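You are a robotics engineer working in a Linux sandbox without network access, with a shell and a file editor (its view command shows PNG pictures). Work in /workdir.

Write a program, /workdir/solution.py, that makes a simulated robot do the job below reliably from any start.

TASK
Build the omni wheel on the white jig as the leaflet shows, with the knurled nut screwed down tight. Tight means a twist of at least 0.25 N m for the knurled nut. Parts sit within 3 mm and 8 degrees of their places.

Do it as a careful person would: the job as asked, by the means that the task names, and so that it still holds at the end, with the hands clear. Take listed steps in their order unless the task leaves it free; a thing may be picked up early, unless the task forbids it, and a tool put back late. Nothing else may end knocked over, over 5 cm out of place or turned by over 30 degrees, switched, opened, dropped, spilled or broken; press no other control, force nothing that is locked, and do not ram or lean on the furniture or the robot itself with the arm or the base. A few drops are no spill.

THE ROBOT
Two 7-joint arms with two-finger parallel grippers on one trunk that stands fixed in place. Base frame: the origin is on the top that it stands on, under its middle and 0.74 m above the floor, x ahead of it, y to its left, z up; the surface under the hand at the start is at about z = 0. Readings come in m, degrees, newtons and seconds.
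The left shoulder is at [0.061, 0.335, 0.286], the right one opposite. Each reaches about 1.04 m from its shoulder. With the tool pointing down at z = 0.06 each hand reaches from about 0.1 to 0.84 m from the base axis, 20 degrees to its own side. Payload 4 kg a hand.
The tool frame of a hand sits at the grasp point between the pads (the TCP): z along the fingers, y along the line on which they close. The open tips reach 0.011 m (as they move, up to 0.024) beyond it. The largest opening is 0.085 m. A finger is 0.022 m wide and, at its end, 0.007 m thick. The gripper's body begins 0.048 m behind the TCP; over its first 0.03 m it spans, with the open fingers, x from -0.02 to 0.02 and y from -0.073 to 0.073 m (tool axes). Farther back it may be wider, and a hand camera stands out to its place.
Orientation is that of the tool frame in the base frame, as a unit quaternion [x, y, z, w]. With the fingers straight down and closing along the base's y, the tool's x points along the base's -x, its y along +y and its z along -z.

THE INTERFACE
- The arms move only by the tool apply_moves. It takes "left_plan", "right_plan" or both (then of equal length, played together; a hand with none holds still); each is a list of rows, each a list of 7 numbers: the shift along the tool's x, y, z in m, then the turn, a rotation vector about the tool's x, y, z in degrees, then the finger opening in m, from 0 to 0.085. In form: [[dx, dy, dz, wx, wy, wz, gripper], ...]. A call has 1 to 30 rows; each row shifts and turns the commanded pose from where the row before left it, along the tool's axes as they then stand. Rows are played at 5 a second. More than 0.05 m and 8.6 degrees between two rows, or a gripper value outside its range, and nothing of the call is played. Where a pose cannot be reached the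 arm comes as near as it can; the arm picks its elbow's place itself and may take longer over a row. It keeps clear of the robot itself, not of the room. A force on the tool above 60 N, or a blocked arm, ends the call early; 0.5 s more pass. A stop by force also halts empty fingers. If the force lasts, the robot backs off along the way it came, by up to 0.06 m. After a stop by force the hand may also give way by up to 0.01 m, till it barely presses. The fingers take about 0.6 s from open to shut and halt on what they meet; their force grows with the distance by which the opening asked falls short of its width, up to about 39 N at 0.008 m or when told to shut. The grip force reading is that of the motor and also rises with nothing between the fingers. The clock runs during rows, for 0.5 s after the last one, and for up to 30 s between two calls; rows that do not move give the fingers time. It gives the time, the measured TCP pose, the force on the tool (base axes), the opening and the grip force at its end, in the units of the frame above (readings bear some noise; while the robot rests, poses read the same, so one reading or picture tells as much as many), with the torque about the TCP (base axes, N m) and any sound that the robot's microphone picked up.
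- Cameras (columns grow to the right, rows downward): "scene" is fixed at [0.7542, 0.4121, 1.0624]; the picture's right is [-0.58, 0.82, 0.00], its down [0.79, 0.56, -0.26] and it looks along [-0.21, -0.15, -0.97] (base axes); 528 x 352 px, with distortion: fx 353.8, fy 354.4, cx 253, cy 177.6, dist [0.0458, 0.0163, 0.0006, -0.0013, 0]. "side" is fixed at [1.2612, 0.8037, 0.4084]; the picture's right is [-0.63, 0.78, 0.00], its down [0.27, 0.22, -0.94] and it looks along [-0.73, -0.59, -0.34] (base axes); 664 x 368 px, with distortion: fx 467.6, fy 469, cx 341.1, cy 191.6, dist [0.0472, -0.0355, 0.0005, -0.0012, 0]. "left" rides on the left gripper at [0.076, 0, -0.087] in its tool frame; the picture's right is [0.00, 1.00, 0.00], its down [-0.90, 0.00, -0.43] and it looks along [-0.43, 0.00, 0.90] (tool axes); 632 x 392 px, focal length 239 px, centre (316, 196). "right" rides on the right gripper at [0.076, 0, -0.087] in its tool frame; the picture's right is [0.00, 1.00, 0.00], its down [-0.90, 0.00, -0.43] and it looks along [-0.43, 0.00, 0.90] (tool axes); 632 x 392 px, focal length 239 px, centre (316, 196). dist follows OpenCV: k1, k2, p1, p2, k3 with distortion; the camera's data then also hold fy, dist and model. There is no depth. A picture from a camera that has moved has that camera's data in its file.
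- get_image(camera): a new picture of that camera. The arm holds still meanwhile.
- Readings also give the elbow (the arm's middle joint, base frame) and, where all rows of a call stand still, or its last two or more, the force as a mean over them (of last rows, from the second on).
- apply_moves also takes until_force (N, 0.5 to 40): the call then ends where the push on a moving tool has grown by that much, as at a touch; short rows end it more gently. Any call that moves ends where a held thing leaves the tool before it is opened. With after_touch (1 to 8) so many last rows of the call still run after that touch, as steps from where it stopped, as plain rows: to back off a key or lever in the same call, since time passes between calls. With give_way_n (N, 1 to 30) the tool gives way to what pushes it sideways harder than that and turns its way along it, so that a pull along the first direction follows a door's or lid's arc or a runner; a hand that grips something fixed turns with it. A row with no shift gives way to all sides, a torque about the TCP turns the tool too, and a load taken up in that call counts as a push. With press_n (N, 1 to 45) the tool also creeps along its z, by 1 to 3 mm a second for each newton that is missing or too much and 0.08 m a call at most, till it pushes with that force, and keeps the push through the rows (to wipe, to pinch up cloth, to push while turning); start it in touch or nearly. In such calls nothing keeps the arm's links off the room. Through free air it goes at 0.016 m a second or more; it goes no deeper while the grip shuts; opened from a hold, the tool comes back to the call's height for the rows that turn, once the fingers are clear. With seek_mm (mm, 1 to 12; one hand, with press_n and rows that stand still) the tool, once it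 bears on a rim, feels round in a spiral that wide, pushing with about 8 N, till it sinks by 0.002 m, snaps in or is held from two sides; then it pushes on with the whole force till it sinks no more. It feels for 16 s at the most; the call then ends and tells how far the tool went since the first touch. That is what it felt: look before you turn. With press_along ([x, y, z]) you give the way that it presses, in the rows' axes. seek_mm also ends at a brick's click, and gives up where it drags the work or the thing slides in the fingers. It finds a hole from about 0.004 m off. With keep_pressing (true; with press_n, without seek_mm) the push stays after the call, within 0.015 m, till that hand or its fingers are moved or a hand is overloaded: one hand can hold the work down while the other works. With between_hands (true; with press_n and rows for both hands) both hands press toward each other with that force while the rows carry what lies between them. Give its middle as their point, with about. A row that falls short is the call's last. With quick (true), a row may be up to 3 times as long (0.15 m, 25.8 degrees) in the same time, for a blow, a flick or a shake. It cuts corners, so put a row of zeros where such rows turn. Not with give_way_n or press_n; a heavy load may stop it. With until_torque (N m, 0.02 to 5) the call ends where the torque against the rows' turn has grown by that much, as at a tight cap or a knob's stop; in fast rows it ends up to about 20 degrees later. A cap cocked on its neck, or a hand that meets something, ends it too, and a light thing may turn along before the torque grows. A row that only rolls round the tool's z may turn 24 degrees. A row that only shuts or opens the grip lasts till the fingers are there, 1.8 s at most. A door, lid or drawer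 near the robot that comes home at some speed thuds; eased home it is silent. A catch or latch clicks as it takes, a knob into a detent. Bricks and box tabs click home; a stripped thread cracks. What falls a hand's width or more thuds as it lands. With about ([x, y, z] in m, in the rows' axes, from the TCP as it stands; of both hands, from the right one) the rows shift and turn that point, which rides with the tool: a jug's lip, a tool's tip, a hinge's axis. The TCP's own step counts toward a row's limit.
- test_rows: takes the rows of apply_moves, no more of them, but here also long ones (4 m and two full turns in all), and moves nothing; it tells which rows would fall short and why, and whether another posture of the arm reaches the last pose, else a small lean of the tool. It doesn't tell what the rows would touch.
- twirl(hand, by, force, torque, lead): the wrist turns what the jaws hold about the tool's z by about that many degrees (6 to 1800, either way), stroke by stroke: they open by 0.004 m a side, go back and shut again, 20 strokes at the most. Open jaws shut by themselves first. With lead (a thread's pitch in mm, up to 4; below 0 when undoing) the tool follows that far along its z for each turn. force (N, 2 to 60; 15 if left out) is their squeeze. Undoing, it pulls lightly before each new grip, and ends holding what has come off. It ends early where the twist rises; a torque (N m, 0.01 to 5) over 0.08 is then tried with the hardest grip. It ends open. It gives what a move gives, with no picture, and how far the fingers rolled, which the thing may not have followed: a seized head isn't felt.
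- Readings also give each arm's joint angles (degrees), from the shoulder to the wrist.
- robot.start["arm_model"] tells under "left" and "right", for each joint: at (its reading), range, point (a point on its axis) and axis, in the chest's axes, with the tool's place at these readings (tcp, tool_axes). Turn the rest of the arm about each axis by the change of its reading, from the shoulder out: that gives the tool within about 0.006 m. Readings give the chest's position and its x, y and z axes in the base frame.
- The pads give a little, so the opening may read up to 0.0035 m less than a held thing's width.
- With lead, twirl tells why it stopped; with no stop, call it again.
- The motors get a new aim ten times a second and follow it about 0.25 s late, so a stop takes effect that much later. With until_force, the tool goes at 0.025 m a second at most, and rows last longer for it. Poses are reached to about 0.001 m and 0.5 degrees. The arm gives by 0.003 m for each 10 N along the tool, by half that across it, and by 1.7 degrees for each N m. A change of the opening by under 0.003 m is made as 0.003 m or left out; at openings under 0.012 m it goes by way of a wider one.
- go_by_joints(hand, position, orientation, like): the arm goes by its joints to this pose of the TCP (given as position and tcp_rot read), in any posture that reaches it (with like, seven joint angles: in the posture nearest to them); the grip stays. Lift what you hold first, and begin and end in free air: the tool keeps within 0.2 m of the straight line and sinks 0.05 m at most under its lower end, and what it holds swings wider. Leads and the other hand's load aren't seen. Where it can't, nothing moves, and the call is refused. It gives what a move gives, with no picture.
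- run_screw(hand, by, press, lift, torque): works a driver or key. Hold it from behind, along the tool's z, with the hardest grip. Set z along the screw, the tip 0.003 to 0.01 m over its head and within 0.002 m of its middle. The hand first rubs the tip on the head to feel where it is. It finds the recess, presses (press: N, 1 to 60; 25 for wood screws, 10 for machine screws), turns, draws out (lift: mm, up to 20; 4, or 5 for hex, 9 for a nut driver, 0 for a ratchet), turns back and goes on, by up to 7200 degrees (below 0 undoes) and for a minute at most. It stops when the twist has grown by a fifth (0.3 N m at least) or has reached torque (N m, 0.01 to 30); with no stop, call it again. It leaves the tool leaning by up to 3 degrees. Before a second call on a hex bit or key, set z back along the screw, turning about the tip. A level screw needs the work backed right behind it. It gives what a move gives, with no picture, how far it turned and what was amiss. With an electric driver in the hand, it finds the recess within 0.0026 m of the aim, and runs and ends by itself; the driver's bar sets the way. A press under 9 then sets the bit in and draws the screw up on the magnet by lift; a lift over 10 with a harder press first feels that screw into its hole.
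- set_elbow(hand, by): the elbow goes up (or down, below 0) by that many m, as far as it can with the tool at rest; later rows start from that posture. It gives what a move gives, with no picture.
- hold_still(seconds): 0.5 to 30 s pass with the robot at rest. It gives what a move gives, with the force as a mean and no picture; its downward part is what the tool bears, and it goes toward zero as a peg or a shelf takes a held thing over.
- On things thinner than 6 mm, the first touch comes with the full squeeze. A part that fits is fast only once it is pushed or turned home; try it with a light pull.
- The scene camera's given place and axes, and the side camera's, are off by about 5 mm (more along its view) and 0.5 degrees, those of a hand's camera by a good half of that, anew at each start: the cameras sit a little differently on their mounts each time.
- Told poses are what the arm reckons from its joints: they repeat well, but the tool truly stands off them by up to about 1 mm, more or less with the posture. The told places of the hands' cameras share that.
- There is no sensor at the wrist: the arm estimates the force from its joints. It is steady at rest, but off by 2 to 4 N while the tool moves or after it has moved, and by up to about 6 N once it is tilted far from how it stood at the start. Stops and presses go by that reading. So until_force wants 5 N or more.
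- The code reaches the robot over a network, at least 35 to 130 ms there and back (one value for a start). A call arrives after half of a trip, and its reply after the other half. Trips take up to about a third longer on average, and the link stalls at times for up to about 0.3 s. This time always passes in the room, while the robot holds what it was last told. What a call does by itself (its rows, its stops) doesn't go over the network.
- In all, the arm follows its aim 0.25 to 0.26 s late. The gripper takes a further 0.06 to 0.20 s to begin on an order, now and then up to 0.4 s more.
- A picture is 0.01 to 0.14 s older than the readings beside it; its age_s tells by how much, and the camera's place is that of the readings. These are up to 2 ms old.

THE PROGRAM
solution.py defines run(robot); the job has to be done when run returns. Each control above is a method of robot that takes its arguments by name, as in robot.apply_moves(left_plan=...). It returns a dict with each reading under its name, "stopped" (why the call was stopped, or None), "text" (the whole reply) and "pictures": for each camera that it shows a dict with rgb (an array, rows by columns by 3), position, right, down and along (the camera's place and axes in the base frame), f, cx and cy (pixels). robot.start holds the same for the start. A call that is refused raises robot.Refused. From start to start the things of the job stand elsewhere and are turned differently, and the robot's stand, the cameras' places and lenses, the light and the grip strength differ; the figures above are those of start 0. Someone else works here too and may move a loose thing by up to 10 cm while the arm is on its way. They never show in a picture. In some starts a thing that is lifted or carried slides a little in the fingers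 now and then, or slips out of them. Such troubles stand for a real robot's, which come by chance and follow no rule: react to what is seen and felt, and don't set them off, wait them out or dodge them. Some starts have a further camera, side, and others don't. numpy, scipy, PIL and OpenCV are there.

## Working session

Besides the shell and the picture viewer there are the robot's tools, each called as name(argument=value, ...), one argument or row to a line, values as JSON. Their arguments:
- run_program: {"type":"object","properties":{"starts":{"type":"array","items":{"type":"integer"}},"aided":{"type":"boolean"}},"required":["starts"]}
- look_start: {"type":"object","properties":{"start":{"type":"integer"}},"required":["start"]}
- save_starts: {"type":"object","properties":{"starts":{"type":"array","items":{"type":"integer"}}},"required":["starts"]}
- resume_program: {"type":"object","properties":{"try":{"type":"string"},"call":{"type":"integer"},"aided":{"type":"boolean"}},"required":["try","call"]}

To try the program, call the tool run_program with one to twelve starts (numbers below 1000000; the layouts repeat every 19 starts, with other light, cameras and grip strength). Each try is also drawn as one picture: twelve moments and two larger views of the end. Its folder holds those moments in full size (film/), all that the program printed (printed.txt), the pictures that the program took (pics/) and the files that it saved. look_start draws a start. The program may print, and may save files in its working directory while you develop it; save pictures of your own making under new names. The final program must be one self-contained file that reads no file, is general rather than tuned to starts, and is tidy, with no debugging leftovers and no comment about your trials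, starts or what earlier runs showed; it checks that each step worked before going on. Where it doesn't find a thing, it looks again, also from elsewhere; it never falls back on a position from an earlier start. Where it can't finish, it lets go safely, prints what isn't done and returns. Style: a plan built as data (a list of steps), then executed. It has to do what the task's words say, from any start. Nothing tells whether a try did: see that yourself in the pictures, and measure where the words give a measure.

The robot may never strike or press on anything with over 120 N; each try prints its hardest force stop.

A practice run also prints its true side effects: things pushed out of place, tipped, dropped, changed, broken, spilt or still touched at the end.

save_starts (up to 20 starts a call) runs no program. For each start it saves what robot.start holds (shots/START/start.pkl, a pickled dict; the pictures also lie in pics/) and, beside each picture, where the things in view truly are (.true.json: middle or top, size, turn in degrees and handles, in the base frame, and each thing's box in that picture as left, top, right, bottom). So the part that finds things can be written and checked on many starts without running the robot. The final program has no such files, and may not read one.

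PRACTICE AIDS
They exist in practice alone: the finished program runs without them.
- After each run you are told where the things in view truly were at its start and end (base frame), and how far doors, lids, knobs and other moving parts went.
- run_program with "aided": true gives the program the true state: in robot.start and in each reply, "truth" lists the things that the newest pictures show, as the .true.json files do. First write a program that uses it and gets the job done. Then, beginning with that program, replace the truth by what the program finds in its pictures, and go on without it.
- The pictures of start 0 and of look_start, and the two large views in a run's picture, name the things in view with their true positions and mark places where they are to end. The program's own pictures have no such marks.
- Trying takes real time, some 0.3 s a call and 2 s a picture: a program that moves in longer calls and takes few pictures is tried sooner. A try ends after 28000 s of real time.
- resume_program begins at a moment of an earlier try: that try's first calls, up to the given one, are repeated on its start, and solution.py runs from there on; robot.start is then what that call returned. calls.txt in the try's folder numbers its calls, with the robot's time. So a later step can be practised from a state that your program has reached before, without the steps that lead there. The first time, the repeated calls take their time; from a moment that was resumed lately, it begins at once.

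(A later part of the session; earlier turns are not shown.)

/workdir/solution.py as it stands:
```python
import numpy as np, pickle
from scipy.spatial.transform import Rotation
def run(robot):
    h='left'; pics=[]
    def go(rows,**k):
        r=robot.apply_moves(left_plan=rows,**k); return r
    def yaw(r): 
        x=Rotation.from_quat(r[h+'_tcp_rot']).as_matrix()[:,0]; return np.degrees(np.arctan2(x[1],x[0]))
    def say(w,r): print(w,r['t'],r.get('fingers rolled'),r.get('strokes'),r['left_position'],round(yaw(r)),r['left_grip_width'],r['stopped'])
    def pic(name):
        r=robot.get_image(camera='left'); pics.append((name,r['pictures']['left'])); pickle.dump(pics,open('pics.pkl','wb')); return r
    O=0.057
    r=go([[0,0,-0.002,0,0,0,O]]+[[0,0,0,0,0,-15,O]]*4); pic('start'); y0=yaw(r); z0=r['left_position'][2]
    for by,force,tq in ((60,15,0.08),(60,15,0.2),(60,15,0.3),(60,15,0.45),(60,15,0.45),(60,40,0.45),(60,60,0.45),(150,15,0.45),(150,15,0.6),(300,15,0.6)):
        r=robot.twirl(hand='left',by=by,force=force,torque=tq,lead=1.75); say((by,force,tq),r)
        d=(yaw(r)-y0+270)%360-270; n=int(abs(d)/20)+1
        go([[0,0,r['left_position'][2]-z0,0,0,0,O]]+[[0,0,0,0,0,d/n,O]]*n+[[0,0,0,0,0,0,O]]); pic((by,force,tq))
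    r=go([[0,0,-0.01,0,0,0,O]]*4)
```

```bash
cd /workdir/dev; ls -la; cat build.sh; wc -l [a-e]*_*.py; cat e2_job.py
```

```text
total 260
drwxr-xr-x 3 agent agent  4096 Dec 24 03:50 .
drwxr-xr-x 8 agent agent  4096 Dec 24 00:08 ..
-rw-r--r-- 1 agent agent  2365 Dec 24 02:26 a_geom.py
-rw-r--r-- 1 agent agent  4039 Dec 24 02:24 b1_shapes.py
-rw-r--r-- 1 agent agent  1148 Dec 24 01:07 b2_parts.py
-rw-r--r-- 1 agent agent  3551 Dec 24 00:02 ba.py
-rw-r--r-- 1 agent agent  2829 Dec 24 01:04 ba2.py
-rwxr-xr-x 1 agent agent   103 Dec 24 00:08 build.sh
-rw-r--r-- 1 agent agent 10637 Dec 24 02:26 c1_vision.py
-rw-r--r-- 1 agent agent  7553 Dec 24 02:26 c2_finding.py
-rw-r--r-- 1 agent agent   224 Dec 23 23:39 c6.npy
-rw-r--r-- 1 agent agent   176 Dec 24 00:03 c6b.npy
-rw-r--r-- 1 agent agent   176 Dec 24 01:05 c6c.npy
-rw-r--r-- 1 agent agent  5708 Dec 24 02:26 d1_arm.py
-rw-r--r-- 1 agent agent  8779 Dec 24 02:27 d2_room.py
-rw-r--r-- 1 agent agent  4510 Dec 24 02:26 e1_grips.py
-rw-r--r-- 1 agent agent 20231 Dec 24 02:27 e2_job.py
-rw-r--r-- 1 agent agent  1816 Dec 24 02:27 fake.py
-rw-r--r-- 1 agent agent  2886 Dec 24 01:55 lib.py
drwxr-xr-x 2 agent agent  4096 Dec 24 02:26 old
-rw-r--r-- 1 agent agent   360 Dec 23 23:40 p6.pkl
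-rw-r--r-- 1 agent agent   883 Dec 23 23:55 t1.py
-rw-r--r-- 1 agent agent   419 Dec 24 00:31 t10.py
-rw-r--r-- 1 agent agent   515 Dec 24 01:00 t11.py
-rw-r--r-- 1 agent agent   434 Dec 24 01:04 t12.py
-rw-r--r-- 1 agent agent   752 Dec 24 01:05 t13.py
-rw-r--r-- 1 agent agent   445 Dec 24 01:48 t14.py
-rw-r--r-- 1 agent agent   653 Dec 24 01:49 t15.py
-rw-r--r-- 1 agent agent  2567 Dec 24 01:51 t16.py
-rw-r--r-- 1 agent agent  2126 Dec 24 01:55 t17.py
-rw-r--r-- 1 agent agent   938 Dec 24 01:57 t18.py
-rw-r--r-- 1 agent agent   734 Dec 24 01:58 t19.py
-rw-r--r-- 1 agent agent   681 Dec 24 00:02 t2.py
-rw-r--r-- 1 agent agent   784 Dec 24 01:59 t20.py
-rw-r--r-- 1 agent agent   330 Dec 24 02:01 t21.py
-rw-r--r-- 1 agent agent  1527 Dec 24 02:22 t22.py
-rw-r--r-- 1 agent agent   367 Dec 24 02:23 t23.py
-rw-r--r-- 1 agent agent  1102 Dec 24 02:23 t24.py
-rw-r--r-- 1 agent agent  1339 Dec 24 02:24 t25.py
-rw-r--r-- 1 agent agent  1244 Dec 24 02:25 t26.py
-rw-r--r-- 1 agent agent   975 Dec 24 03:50 t27.py
-rw-r--r-- 1 agent agent   693 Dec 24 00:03 t3.py
-rw-r--r-- 1 agent agent   630 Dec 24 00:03 t4.py
-rw-r--r-- 1 agent agent   886 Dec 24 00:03 t5.py
-rw-r--r-- 1 agent agent  1250 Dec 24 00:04 t6.py
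-rw-r--r-- 1 agent agent  1920 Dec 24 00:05 t7.py
-rw-r--r-- 1 agent agent   294 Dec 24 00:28 t8.py
-rw-r--r-- 1 agent agent  1561 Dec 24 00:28 t9.py
-rw-r--r-- 1 agent agent   292 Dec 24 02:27 xed.py
-rw-r--r-- 1 agent agent  1358 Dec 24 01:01 z_cal.py
-rw-r--r-- 1 agent agent   942 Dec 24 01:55 z_data.py
-rw-r--r-- 1 agent agent  1525 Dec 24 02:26 z_dev.py
-rw-r--r-- 1 agent agent  3153 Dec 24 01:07 z_truth.py
#!/bin/sh
cd /workdir/dev; cat [a-e]*_*.py "$@" > ../solution.py; python3 -m py_compile ../solution.py
   95 a_geom.py
   85 b1_shapes.py
   19 b2_parts.py
  202 c1_vision.py
  153 c2_finding.py
  115 d1_arm.py
  173 d2_room.py
   85 e1_grips.py
  408 e2_job.py
 1335 total
# ---------------------------------------------------------------- the job

LOOKOUTS = [  # rounds of places to look from: x, y and the way of the tool's x, as for the left hand
    [(0.27, 0.2, 90), (0.47, 0.25, 90), (0.66, 0.22, 90)],
    [(0.62, 0.08, 90), (0.35, 0.07, 90)],
    [(0.36, 0.2, 0), (0.64, 0.3, 0), (0.5, 0.15, -90)],
]
LOOKOUT_HEIGHT, TRIES, PITCH, TORQUE = 0.31, 6, 1.75, 0.45
ON_SEAT = 2.5 * MM


class Job:
    def __init__(self, robot):
        self.robot, self.room, self.to_do = robot, Room(), list(PLAN)
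        self.arms, pictures = [Arm(robot, "left"), Arm(robot, "right")], robot.start["pictures"]
        found = sightings([View(pictures["scene"])] + [View(pictures[arm.hand], arm) for arm in self.arms], ["jig"], 0.6)
        if found and found[0].pose[1, 3] < 0:
            self.arms.reverse()
        self.arm, self.held, self.in_hand = self.arms[0], None, None

    # ---- getting to know the table

    def prepare(self, _):
        """Gives the job to the arm on the jig's side, parks the other one and finds all the things."""
        room = self.room
        for self.arm, idle in (self.arms, self.arms[::-1]):
            idle.move(idle.raised(0.45), pose((0.376, 0.17 * idle.side, 0.45), idle.aim[:3, :3]))
            self.arm.move(self.arm.raised(LOOKOUT_HEIGHT))
            for views in self.look_round():
                for sighting in sightings(views, ["jig"], 0.65)[:1]:
                    room.things = [Thing("jig", sighting.pose)]
                    room.survey(views, self.wanted())
                    self.calibrate()
                    for view in views:
                        view.correct(self.arm.mount)
                    if not room.survey(views, self.wanted()):
                        self.search()
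                    return
        raise Trouble("the jig isn't found")

    def wanted(self):
        return [step.kind for step in self.to_do if step.kind]

    def look_round(self):
        """Looks over the table from more and more places, and gives all the views after each round."""
        arm, views = self.arm, []
        for places in LOOKOUTS:
            for x, y, yaw in places:
                self.travel(pose((x, y * arm.side, LOOKOUT_HEIGHT), tool_axes(yaw * arm.side)), WIDE)
                views.append(arm.look())
                keep(views[-1])  # dev
            yield views

    def search(self):
        """Looks for the loose parts anew, till all are found or there is no other place to look from."""
        for views in self.look_round():
            if self.room.survey(views, self.wanted()):
                return

    def look_at(self, place, stances):
        """Gives views of a place, from those stances that are free: each a yaw, a height and a shift ahead."""
        arm = self.arm
        ahead = bearing(place - arm.shoulder)
        for yaw, height, beyond in stances:
            tool = pose(place + UP * height + heading(ahead) * beyond, tool_axes(ahead + yaw * arm.side))
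            if arm.reaches(tool) and hand_solid(WIDE).gap(tool, self.room.obstacles()) > 0.005:
                self.travel(tool, WIDE)
                yield arm.look()

    def calibrate(self):
        """Finds how the hand's camera sits, from pictures of the jig taken from several sides."""
        arm, jig = self.arm, self.room.jig
        views = list(self.look_at(jig.place, [(90, 0.1, 0), (90, 0.1, -0.14), (90, 0.1, 0.14),
                                              (0, 0.12, 0.02), (0, 0.12, -0.09), (-90, 0.1, 0)]))
        jig.pose = max((Fit(views[:1], jig.shape, jig.pose @ level(yaw=yaw), (4, 4, 4, 0, 0, 4))
                        for yaw in range(0, 72, 12)), key=lambda fit: fit.quality).pose
        for spread in (4, 1):
            fits = [Fit([view], jig.shape, jig.pose, (spread, spread, spread, 0.3, 0.3, 1.5),
                        others=self.room.around(jig)) for view in views]
            for fit in fits * (spread == 1): note("calibrate", "jig", fit, fit.views[0])  # dev
            fits = [fit for fit in fits if fit.quality > GOOD_FIT]
            if len(fits) < 3:
                raise Trouble("the jig isn't seen well")
            arm.mount, jig.pose = camera_mount(fits)
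        print("mount", (arm.mount * [1000, 1000, 1000, 1, 1, 1]).round(2), (jig.place * 1000).round(2), yaw_of(jig.pose))  # dev

    # ---- moving and measuring

    def travel(self, goal, opening=None):
        arm = self.arm
        solid = hand_solid(max(arm.width, opening or 0), (self.held.shape, self.in_hand) if self.held else None)
        arm.opening = opening or arm.opening
        arm.move(*self.room.route(arm, goal, solid, self.held))

    def measure(self, view, thing, spread):
        """Fits a thing near its known pose, and notes the new one if the picture bears it out."""
        if self.held:
            self.held.pose = view.tool @ self.in_hand
        others = self.room.around(thing)
        fit = Fit([view], thing.shape, thing.pose, spread, turn(UP * yaw_of(thing.pose)), others)
        note("measure", thing.kind, fit, view)  # dev
        if fit.quality < GOOD_FIT or not has_its_colour(view, thing.kind, fit.pose, others):
            print("      rejected")  # dev
            return False
        self.room.update(thing, fit.pose)
        return True

    def measure_held(self, view):
        """Finds how the part lies in the hand. It may have slid there, so a wide search competes with a close one."""
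        thing = self.held
        spread = (1, 0.3, 0.6, 0, 0.7, 0.5) if thing.kind == "roller" else (1.5, 1, 1.5, 1, 2, 1.5)
        close, wide = (Fit([view], thing.shape, view.tool @ self.in_hand, spread, view.tool[:3, :3])
                       for spread in (spread, (4, 0.3, 4, 0, 7, 0.5)))
        note("held", thing.kind, close, view); note("wide", thing.kind, wide, view)  # dev
        fit = wide if wide.quality > close.quality + 0.06 else close
        if fit is wide: print("      SLID")  # dev
        if fit.quality > GOOD_FIT:
            self.in_hand = inverse(view.tool) @ fit.pose
        return fit.quality > GOOD_FIT

    # ---- taking and putting down

    def best_grasp(self, thing):
        """The most upright grasp that the arm reaches and that is clear of other things, if there is one."""
        arm, obstacles = self.arm, self.room.obstacles(thing, tray=thing.kind != "roller")
        options = [grasp for grasp in grasps(thing) if arm.can_stand(grasp.tool)
                   and arm.reaches(backed(grasp.tool, 0.06)) and arm.reaches(shifted(grasp.tool, UP * 0.09))]
        for grasp in sorted(options, key=lambda grasp: grasp.tilt + arm.swing(grasp.tool) / 100):
            if hand_solid((grasp.hold.width + grasp.hold.room) * MM).gap(grasp.tool, obstacles) > 0.001:
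                return grasp
        return None

    def choose(self, kind):
        """The loose part of this kind that lies nearest to the jig and can be taken."""
        for thing in sorted(self.room.loose(kind), key=lambda thing: length(thing.place - self.room.jig.place)):
            if self.best_grasp(thing):
                return thing
        raise Trouble(f"no {kind} is found that can be taken")

    def approach(self, thing):
        """Goes over a part and looks at it from close by. Returns the grasp for it."""
        arm, grasp = self.arm, self.best_grasp(thing)
        spread = (0.7, 0.7, 1.5, 0, 0, 0) if thing.base else (3, 3, 0.3, 0, 0, 4 * (thing.kind not in DISCS))
        for _ in range(3):
            if grasp is None:
                raise Trouble(f"the {thing.kind} can't be reached")
            self.travel(backed(grasp.tool, 0.06), (grasp.hold.width + grasp.hold.room) * MM)
            if not self.measure(arm.look(), thing, spread):
                raise Trouble(f"the {thing.kind} isn't where it was")
            before, grasp = grasp, self.best_grasp(thing)
            if (grasp and grasp.hold.width == before.hold.width and arm.swing(grasp.tool) < 20
                    and length((grasp.tool - before.tool)[:3, 3]) < 0.008):
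                return grasp
        raise Trouble(f"the {thing.kind} doesn't stay put")

    def reach_for(self, thing):
        """Brings the open fingers down on both sides of a part. Returns the grasp."""
        arm, grasp = self.arm, self.approach(thing)
        arm.move(backed(grasp.tool, 0.025))
        for height in (0.008, 0.0):
            arm.move(backed(grasp.tool, height), pace=0.01, touching=True)
            say("down", height, arm, backed(grasp.tool, height))  # dev
            if carry(inverse(grasp.tool), arm.tool[:3, 3])[2] < -height - 0.0025:
                raise Trouble(f"the fingers met something beside the {thing.kind}")
        return grasp

    def take(self, thing):
        """Grips a part and lifts it. Returns the tilt of the grasp."""
        arm, (tool, hold, tilt) = self.arm, self.reach_for(thing)
        in_hand = inverse(arm.tool) @ thing.pose
        arm.grip(0.0)
        say("gripped", thing.kind, arm, tool, tilt)  # dev
        if abs(arm.width - hold.width * MM) > 0.007:
            arm.grip((hold.width + hold.room) * MM)
            raise Trouble(f"the fingers didn't close on the {thing.kind}")
        if thing.kind == "roller":  # the fingers have centred it and turned it straight
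            in_hand = pose(in_hand[:3, 3] * [1, 0, 1], turn([180, 0, 0]) @ turn(UP * 90))
        self.held, self.in_hand, arm.holding = thing, in_hand, arm.width
        arm.move(shifted(tool, UP * 0.015), pace=0.008, touching=True)
        arm.move(shifted(tool, UP * 0.04), pace=0.015)
        return tilt

    def lower(self, seat, tool, stages, wiggle=(0, 0, 0)):
        """Lowers the held part stage by stage, and wiggles it where it is held up. Tells whether it got down."""
        arm = self.arm
        arm.move(shifted(tool, UP * stages[0] * MM), pace=0.02)
        for stage in stages[1:]:
            goal = shifted(tool, UP * stage * MM)
            arm.move(goal, pace=0.004, touching=True)
            say("lower", stage, arm, goal)  # dev
            for x, y, yaw in np.diag(wiggle)[[2, 1, 0]]:
                if (x or y or yaw) and arm.tool[2, 3] > goal[2, 3] + 1.5 * MM:
                    offsets = [level(x * sign * MM, y * sign * MM, 0, yaw * sign) for sign in (1, -1, 0)]
                    arm.move(*(seat @ offset @ inverse(seat) @ goal for offset in offsets), pace=0.0012, touching=True)
                    say("WIGGLE", (x, y, yaw), arm, goal)  # dev
            if arm.tool[2, 3] > goal[2, 3] + 1.8 * MM:
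                return False
            if arm.tool[2, 3] < goal[2, 3] + 0.9 * MM:
                arm.settle(0.4)
        return True

    def let_go(self):
        arm, thing = self.arm, self.held
        thing.pose, self.held = arm.tool @ self.in_hand, None
        arm.grip(arm.width + WAYS[thing.kind].release * MM)
        say("let go", thing.kind, arm, arm.aim)  # dev
        self.back_off()

    def back_off(self):
        self.arm.move(backed(self.arm.aim, 0.02), pace=0.007, touching=True)
        self.arm.move(backed(self.arm.aim, 0.04), pace=0.02)

    def places_aside(self):
        """Poses on free pieces of table where the upright hand reaches the held part; last, where it came from."""
        arm, thing = self.arm, self.held
        obstacles, solid = self.room.obstacles(thing), hand_solid(arm.width + 0.01)
        lying, rest = arm.tool @ self.in_hand, -thing.shape.extent[0, 2] * (thing.kind == "roller")
        for spot in self.room.free_spots(thing, lying[:3, 3]):
            swing = bearing(spot - arm.shoulder) - bearing(lying[:3, 3] - arm.shoulder)
            seat = level(*spot[:2], rest, yaw_of(lying) + swing)
            tool = seat @ inverse(self.in_hand)
            if (all(arm.reaches(pose(spot + UP * z, tool_axes(0)), 0.02) for z in (0, 0.12))
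                    and arm.can_stand(tool) and solid.gap(shifted(tool, UP * 0.03), obstacles) > 0.005):
                yield seat
        yield thing.home

    def put_aside(self):
        """Puts the held part down by feel on the nearest free place."""
        thing, seat = self.held, next(self.places_aside())
        self.travel(shifted(seat @ inverse(self.in_hand), UP * 0.04))
        stages = (12, 7, 3, 0) if self.measure_held(self.arm.look()) else range(36, -1, -4)
        self.lower(seat, seat @ inverse(self.in_hand), stages)
        self.let_go()
        thing.pose = thing.home = seat

    def make_room(self, step):
        """Moves away the loose parts that lie where the wheel or the fingers will be."""
        for thing in self.room.loose():
            cloud = thing.cloud()
            apart = length((cloud - self.room.jig.place)[:, :2])
            if thing.kind != step.kind and (apart < np.where(cloud[:, 2] > 0.015, 0.085, 0.066)).any():
                self.take(thing)
                self.put_aside()

    # ---- building

    def seat_of(self, step):
        seat = self.room.built(step.base)[0].pose @ step.seat
        return level(*seat[:3, 3], yaw_of(seat))

    def tool_on(self, step):
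        """The pose of the tool that puts the held part on the step's seat with the least turning of the hand."""
        tools = [self.seat_of(step) @ alike @ inverse(self.in_hand) for alike in WAYS[step.kind].turns]
        solid, obstacles = hand_solid(self.arm.width), with_margin(self.room.leaflet, 0.005)
        tools = [tool for tool in tools if self.arm.can_stand(tool) and solid.gap(tool, obstacles) > 0]
        if not tools:
            raise Trouble(f"the {step.kind} can't be brought to its place")
        return min(tools, key=self.arm.swing)

    def bring(self, step):
        """Takes the step's part with an upright hand and lowers it onto its seat."""
        arm, way, (base,) = self.arm, WAYS[step.kind], self.room.built(step.base)
        self.make_room(step)
        thing = self.choose(step.kind)
        if self.take(thing) > 0 and step.kind != "roller":
            self.put_aside()
            if self.take(thing) > 0:
                raise Trouble(f"the {step.kind} can't be taken upright")
        for _ in range(4):
            tool = self.tool_on(step)
            self.travel(shifted(tool, (UP * way.hover - heading(yaw_of(tool)) * way.aside) * MM))
            view = arm.look()
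            if not self.measure_held(view):
                raise Trouble(f"the {step.kind} isn't seen in the hand")
            if not self.measure(view, base, (1, 1, 0.4, 0.1, 0.1, 0.3 if step.base == "jig" else 2)):
                raise Trouble(f"the {base.kind} isn't seen")
            tool = self.tool_on(step)
            arm.move(shifted(tool, UP * way.hover * MM))
            if self.lower(self.seat_of(step), tool, way.stages, way.wiggle):
                return
            arm.move(shifted(tool, UP * way.hover * MM), pace=0.01)
        raise Trouble(f"the {step.kind} doesn't go in")

    def lies_on_seat(self, step, thing):
        """Looks, if need be from several sides, whether a part lies on the step's seat, and notes it if so."""
        (base,), thing.pose = self.room.built(step.base), self.seat_of(step)
        spread = (0.5, 0.7, 0.3, 0.3, 0, 0.7) if thing.kind == "roller" else (1, 1, 1, 0.5, 0.5, 2)
        others = self.look_at(thing.place, [(0, 0.1, 0), (90, 0.1, 0), (-90, 0.1, 0)])
        for view in itertools.chain([self.arm.look()], others):
            if thing.kind == "roller":
                self.measure(view, base, (1, 1, 0.4, 0.1, 0.1, 2))
            thing.pose = seat = self.seat_of(step)
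            if self.measure(view, thing, spread) and length(thing.place - seat[:3, 3]) < ON_SEAT:
                print("   seat miss", (carry(inverse(seat), thing.place) * 1000).round(2))  # dev
                thing.base, thing.seat = base, step.seat
                return True
        return False

    def confirm(self, step, thing):
        if not self.lies_on_seat(step, thing):
            raise Trouble(f"the {thing.kind} isn't seen in its place")

    def build(self, step):
        self.bring(step)
        thing = self.held
        self.let_go()
        self.confirm(step, thing)

    def turn_nut(self, nut, angle):
        """Turns the nut between the fingers, then backs off. Tells whether its twist rose to the torque."""
        before = self.arm.tool[2, 3]
        stopped = self.arm.twirl(angle, PITCH, TORQUE)
        nut.pose, self.held = shifted(nut.pose, UP * (self.arm.tool[2, 3] - before)), None
        self.back_off()
        return stopped

    def start_nut(self, step):
        """Sets the nut on the end of the stud and gives it its first turn."""
        self.bring(step)
        if length(self.in_hand[:2, 3]) > 2.5 * MM or angle_between(self.in_hand[:3, 2], -UP) > 4:
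            raise Trouble("the nut has slid off the axis of the hand")
        self.arm.play([np.zeros(6)] * 8, press_n=5)
        nut = self.held
        print("   nut touches at", ((self.arm.tool @ self.in_hand)[:3, 3] - self.seat_of(step)[:3, 3]) * 1000)  # dev
        self.turn_nut(nut, 360)
        self.confirm(step, nut)

    def tighten(self, step):
        """Turns the nut till it stops the wrist twice running with the torque asked for, and lies on the washer."""
        (nut,), stops = self.room.built("nut"), 0
        for _ in range(8):
            self.reach_for(nut)
            stops = stops + 1 if self.turn_nut(nut, 1080) else 0
            if stops == 2:
                return self.confirm(step, nut)
        raise Trouble("the nut doesn't get tight")

    # ---- running the plan

    def clear_hand(self):
        """Takes the hand up from the work and puts down what it still holds."""
        arm = self.arm
        arm.aim = arm.tool
        if self.held and not arm.holding:
            self.room.things.remove(self.held)
            self.held = None
        arm.move(shifted(arm.aim, UP * 0.03) if self.held else backed(arm.aim, 0.03), pace=0.01, touching=True)
        arm.move(arm.raised(0.14), pace=0.02, touching=True)
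        if self.held:
            self.put_aside()

    def recover(self, step):
        """Gets ready for another try. Tells whether the step's part is in its place after all."""
        snap(self.robot, self.arm)  # dev
        self.clear_hand()
        if step.kind:
            if self.lies_on_seat(step, self.room.thing_at(step.kind, self.seat_of(step))):
                return True
            self.search()
        return False

    def carry_out(self, step):
        print("STEP", step.name, self.arm.reply["t"])  # dev
        for attempt in range(TRIES):
            try:
                if not (attempt and self.recover(step)):
                    getattr(self, step.action)(step)
                return True
            except (Trouble, self.robot.Refused) as trouble:
                print(f"{step.name}: {trouble}")
        return False

    def withdraw(self):
        for _ in range(TRIES):
            try:
                self.clear_hand()
                return self.arm.move(self.arm.raised(0.25), touching=True)
            except (Trouble, self.robot.Refused) as trouble:
                print(f"withdrawing: {trouble}")


def camera_mount(fits):
    """The camera's mounting and the jig's pose that agree best with the edges found in all these fits."""
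    def misses(values):
        mount, where = values[:6] * [MM, MM, MM, 1, 1, 1], level(*values[6:9] * MM, values[9])
        rows = [values[:3] / 4, values[3:6] / 0.3, [values[8] / 0.1]]
        for fit in fits:
            (edges,) = fit.edges
            edges.view.correct(mount)
            off = ((edges.view.project(carry(where, edges.local)) - edges.pixels) * edges.across).sum(1)
            rows.append((off - fit.target) * np.sqrt(fit.weight) * 0.5)
        return np.concatenate(rows)

    first = np.r_[np.zeros(6), fits[0].pose[:3, 3] / MM, yaw_of(fits[0].pose)]
    values = least_squares(misses, first, x_scale="jac").x
    misses(values)
    return values[:6] * [MM, MM, MM, 1, 1, 1], level(*values[6:9] * MM, values[9])


def run(robot):
    job = Job(robot)
    while job.to_do and job.carry_out(job.to_do[0]):
        job.to_do.pop(0)
    job.withdraw()
    if job.to_do:
        print("Not done: " + "; ".join(step.name for step in job.to_do) + ".")
    else:
        print("The wheel is built and its nut is tight.")
```

```bash
cd /workdir/dev; cat d1_arm.py; cat e1_grips.py; cat z_dev.py
```

```text
# ---------------------------------------------------------------- the arm

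def tool_axes(yaw, lean=(0, 0)):
    """yaw tells where the tool's x (the camera's side) points, lean which way and how far the fingers lean."""
    return turn([lean[1], -lean[0], 0]) @ turn(UP * yaw) @ np.diag([1.0, -1.0, -1.0])


def backed(tool, distance):
    return shifted(tool, -tool[:3, 2] * distance)


class Arm:
    """One arm: its readings, its reach, and moves to poses of the tool."""
    HAND_LENGTH, NEAREST, FARTHEST, MOST_ROLL = 0.3095, 0.252, 0.718, 115.0

    def __init__(self, robot, hand):
        self.robot, self.hand, self.side = robot, hand, 1 if hand == "left" else -1
        self.shoulder = np.array([0.061, 0.335 * self.side, 0.286])
        self.read(robot.start)
        self.camera, self.mount = inverse(self.tool) @ camera_of(robot.start["pictures"][hand]), np.zeros(6)
        self.aim, self.opening, self.holding = self.tool, WIDE, None

    def read(self, reply):
        self.tool = pose(reply[self.hand + "_position"], Rotation.from_quat(reply[self.hand + "_tcp_rot"]).as_matrix())
        self.width = reply[self.hand + "_grip_width"]
        self.roll = reply[self.hand + "_joint angles"][6]
        self.reply = reply

    def look(self):
        return View(self.robot.get_image(camera=self.hand)["pictures"][self.hand], self)

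    def raised(self, height):
        return shifted(self.aim, UP * max(0.0, height - self.aim[2, 3]))

    def to_wrist(self, tool):
        return backed(tool, self.HAND_LENGTH)[:3, 3] - self.shoulder

    def reaches(self, tool, spare=0.0):
        to_wrist = self.to_wrist(tool)
        return self.NEAREST + spare <= length(to_wrist) <= self.FARTHEST - spare and length(to_wrist[:2]) > 0.15

    def stance(self, tool, roll=0.0):
        """Position, yaw and lean. The yaw is counted so that the last joint stays in its range, near this roll."""
        lean = unit(tool[:2, 2]) * angle_between(tool[:3, 2], -UP)
        yaw = bearing(turn([-lean[1], lean[0], 0]) @ tool[:3, 0])
        expected = bearing(self.to_wrist(tool)) - self.side * roll
        return np.r_[tool[:3, 3], expected + wrap(yaw - expected), lean]

    def can_stand(self, tool):
        roll = self.stance(tool)[3] - bearing(self.to_wrist(tool))
        return self.reaches(tool) and abs(roll) <= self.MOST_ROLL

    def swing(self, tool):
        """How far the hand has to turn to get to this pose."""
        return abs(self.stance(tool)[3] - self.stance(self.aim, self.roll)[3])

    def way(self, goals, pace):
        """The poses, one for each row, that lead through these goals with a halt at each."""
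        poses, here = [], self.stance(self.aim, self.roll)
        for goal in goals:
            there = self.stance(goal)
            if abs(wrap(there[3] - here[3])) < 8:
                there[3] = here[3] + wrap(there[3] - here[3])
            rows = max(1, int(np.ceil(max(length(there[:3] - here[:3]) / pace, length(there[3:] - here[3:]) / 7.5))))
            poses += [pose(s[:3], tool_axes(s[3], s[4:])) for s in np.linspace(here, there, rows + 1)[1:]] + [goal]
            here = there
        return poses

    def play(self, rows, **options):
        reply = self.robot.apply_moves(**{self.hand + "_plan": [[*map(float, row), self.opening] for row in rows]},
                                       **options)
        self.read(reply)
        if reply["stopped"] or options.keys() - {"until_force"}:
            self.aim = self.tool
        if self.holding and (self.width < self.holding - 5 * MM or "left the tool" in (reply["stopped"] or "")):
            self.holding = None
            print("   ", reply["stopped"], self.tool[:3, 3], self.width, reply["t"])  # dev
            raise Trouble("the part slipped out of the fingers")
        return reply["stopped"]

    def move(self, *goals, pace=0.04, touching=False, **options):
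        """Moves through these poses. Unless it may be touching something, the tool has to get there."""
        poses = [self.aim] + self.way(goals, pace)
        steps = [inverse(a) @ b for a, b in zip(poses, poses[1:])]
        rows = [[*step[:3, 3], *turn_of(step[:3, :3])] for step in steps]
        for first in range(0, len(rows), 30):
            self.aim = poses[min(first + 30, len(rows))]
            stopped = self.play(rows[first:first + 30], **options)
            if stopped:
                raise Trouble(f"a move was stopped: {stopped}")
        if not touching:
            miss = inverse(self.aim) @ self.tool
            if length(miss[:3, 3]) > 5 * MM or length(turn_of(miss[:3, :3])) > 3:
                self.aim = self.tool
                raise Trouble("the hand didn't get where it was sent")
            self.settle(0.7)

    def settle(self, share):
        """Rows only tell steps, so the pose aimed at drifts: in free air the reading corrects it."""
        miss = inverse(self.aim) @ self.tool
        self.aim = self.aim @ pose(miss[:3, 3] * share, turn(turn_of(miss[:3, :3]) * share))

    def grip(self, opening):
        self.opening, self.holding = float(np.clip(opening, 0, WIDE)), None
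        self.play([np.zeros(6)] * 2)

    def twirl(self, angle, pitch, torque):
        """Turns a nut, and ends open. Tells whether its twist rose to the torque."""
        reply = self.robot.twirl(hand=self.hand, by=angle, force=15, torque=torque, lead=pitch * np.sign(angle))
        self.read(reply)
        self.aim, self.opening, self.holding = self.tool, min(self.width, WIDE), None
        print("    twirl", {k: reply[k] for k in ("stopped", "t", "fingers rolled", "strokes", self.hand + "_force", self.hand + "_grip_width")})  # dev
        return "torque asked" in (reply["stopped"] or "")


# ---------------------------------------------------------------- how each part is held and where it goes (mm)

# A hold: the point of the part's top that lies between the fingers, the way of the tool's x, the width there,
# how deep the finger tips go, how much wider the fingers open to get there, and the tilts that it allows.
Hold = namedtuple("Hold", "point way width depth room tilts")
Grasp = namedtuple("Grasp", "tool hold tilt")
ANY_TILT, STEEP = range(-45, 64, 3), [tilt for tilt in range(-45, 64, 3) if abs(tilt) >= 30]


def plate_holds(top, depth, most_tilt):
    """Upright fingers wedge into two pockets. Tilted ones would ride up there, so they take the neck of an arm."""
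    pockets = [Hold(10.6 * heading(angle) + UP * top, angle + flip, 48.5, depth, 22, range(-most_tilt, most_tilt + 1, 3))
               for angle in range(36, 360, 72) for flip in (0, 180)]
    necks = [Hold(32.1 * heading(angle) + UP * top, angle + flip, 13.8, 6.3, 9, STEEP)
             for angle in range(0, 360, 72) for flip in (0, 180)]
    return pockets + necks


def round_holds(top, width, depth):
    return [Hold(UP * top, way, width, depth, 16, ANY_TILT) for way in range(0, 360, 15)]


HOLDS = {
    "hub": [Hold(1.5 * heading(angle) + UP * 42.4, angle + flip, 28.5, 20, 20, ANY_TILT)
            for angle in range(0, 360, 72) for flip in (90, -90)],
    "middle": plate_holds(25, 12, 18),
    "cover": plate_holds(8, 6.3, 9),
    "washer": round_holds(8, 41.8, 6.3),
    "nut": round_holds(14.2, 37.6, 9.5),
    "roller": [Hold(np.zeros(3), way, 24, 6, 6.5, ANY_TILT) for way in (90, -90)],
}


def grasps(thing):
    """Every way to take a thing as it lies."""
    for hold in HOLDS[thing.kind]:
        yaw, reach, depth = yaw_of(thing.pose) + hold.way, tip_reach(hold.width * MM), hold.depth * MM
        for tilt in hold.tilts:
            if thing.kind == "roller":
                axes = tool_axes(yaw, heading(yaw + 90)[:2] * tilt)
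                yield Grasp(backed(pose(thing.place, axes), reach - depth * (1 - abs(tilt) / 75)), hold, abs(tilt))
                continue
            # A tilted finger dips into the part with one corner; that corner's cut is centred on the hold.
            axes, angle = tool_axes(yaw, heading(yaw)[:2] * tilt), np.radians(abs(tilt))
            behind = depth * np.tan(angle)
            ahead = min(0.022 / np.cos(angle) - behind, depth / max(np.tan(angle), 1e-6))
            sign = 1 if tilt >= 0 else -1
            corner = carry(thing.pose, hold.point * MM) - UP * depth - sign * heading(yaw) * (ahead - behind) / 2
            yield Grasp(backed(pose(corner + sign * 0.011 * axes[:, 0], axes), reach), hold, abs(tilt))


# How a part goes in: the poses on its seat that are alike, how high over it and how far aside the hand looks from,
# the heights at which it feels for a hindrance, how it wiggles then (x, y, turn), and how far the fingers let go.
Way = namedtuple("Way", "turns hover aside stages wiggle release")
FIFTHS, ANY_TURN = [level(yaw=yaw) for yaw in range(0, 360, 72)], [level(yaw=yaw) for yaw in range(0, 360, 15)]
LEANING = [pose(axes=turn([0, 18, 0])) @ level(yaw=yaw) for yaw in (0, 180)]
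WAYS = {
    "hub": Way(FIFTHS, 25, 0, (12, 6, 0), (1.2, 1.2, 3), 12),
    "roller": Way(LEANING, 45, 0, (15, 9, 3, 0), (1.0, 1.6, 0), 6),
    "middle": Way(FIFTHS, 64, 60, (54, 47, 34, 28, 12, 5, 0), (1.2, 1.2, 2), 8),
    "cover": Way(FIFTHS, 40, 60, (29, 22, 12, 6, 3, 0), (1.2, 1.2, 2), 4),
    "washer": Way(ANY_TURN, 32, 35, (21, 15, 8, 0), (1.5, 1.5, 0), 10),
    "nut": Way(ANY_TURN, 16, 35, (5,), (0, 0, 0), 10),
}

Step = namedtuple("Step", "name action kind base seat")


def roller_steps(base, first_pocket, height):
    return [Step(f"roller {k + 1} in the {base} plate", "build", "roller", base,
                 level(yaw=first_pocket + 72 * k) @ level(50.55 * MM, 0, height * MM)) for k in range(5)]


PLAN = [
    Step("jig and parts found", "prepare", None, None, None),
    Step("hub plate on the jig", "build", "hub", "jig", level(z=20 * MM)),
    *roller_steps("hub", 0, 8),
    Step("middle plate on the hub", "build", "middle", "hub", level(z=11 * MM)),
    *roller_steps("middle", 36, 22),
    Step("cover plate on the middle plate", "build", "cover", "middle", level(z=25 * MM)),
    Step("washer on the stud", "build", "washer", "hub", level(z=44 * MM)),
    Step("nut started on the stud", "start_nut", "nut", "hub", level(z=61 * MM)),
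    Step("nut screwed down tight", "tighten", None, "hub", level(z=52 * MM)),
]



# ---- dev only
import pickle
np.set_printoptions(suppress=True, linewidth=200, legacy="1.25")
_SEEN = []
def keep(view):
    if not hasattr(view, "n"):
        _SEEN.append(0); view.n = len(_SEEN)
        pickle.dump(dict(rgb=view.rgb.astype(np.uint8), told=view.told, camera=view.camera, focal=view.focal, centre=view.centre, tool=view.tool, opening=view.opening), open(f"v{view.n:03d}.pkl", "wb"))
    return view.n
def note(what, kind, fit, view):
    n = keep(view)
    pickle.dump((kind, fit.guess, fit.pose, fit.spread, fit.axes, [(next(k for k in SHAPES if SHAPES[k] is s), p) for s, p in fit.others]), open(f"v{n:03d}_{what}_{kind}.fit", "wb"))
    T = fit.pose
    _LOG.write(f"  v{n} {what} {kind} {(T[:3,3]*1000).round(1)} yaw {yaw_of(T):.1f} d {(fit.state*fit.spread*[1000,1000,1000,1,1,1]).round(1)} q {fit.quality:.2f} n {fit.count}\n")
def say(what, arg, arm, goal, *more):
    _LOG.write(f"    {what} {arg} {more or ''} err {((arm.tool[:3,3]-goal[:3,3])*1000).round(1)} F {arm.reply[arm.hand+'_force']} w {arm.width} t {arm.reply['t']} {np.round(arm.reply[arm.hand+'_joint angles']).astype(int) if what in('gripped','let go') else ''}\n")
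def snap(robot, arm):
    keep(arm.look()); robot.get_image(camera="scene"); _LOG.write(f"  snap v{len(_SEEN)}\n")
_LOG = open("log.txt", "w", buffering=1)
_print = print
def print(*a):
    _print(*a, file=_LOG)
    if isinstance(a[0], str) and (": " in a[0][:45] or a[0].startswith("The wheel")) and not a[0].startswith(("t:", " ")) and "\n" not in a[0]: _print(*a)
```

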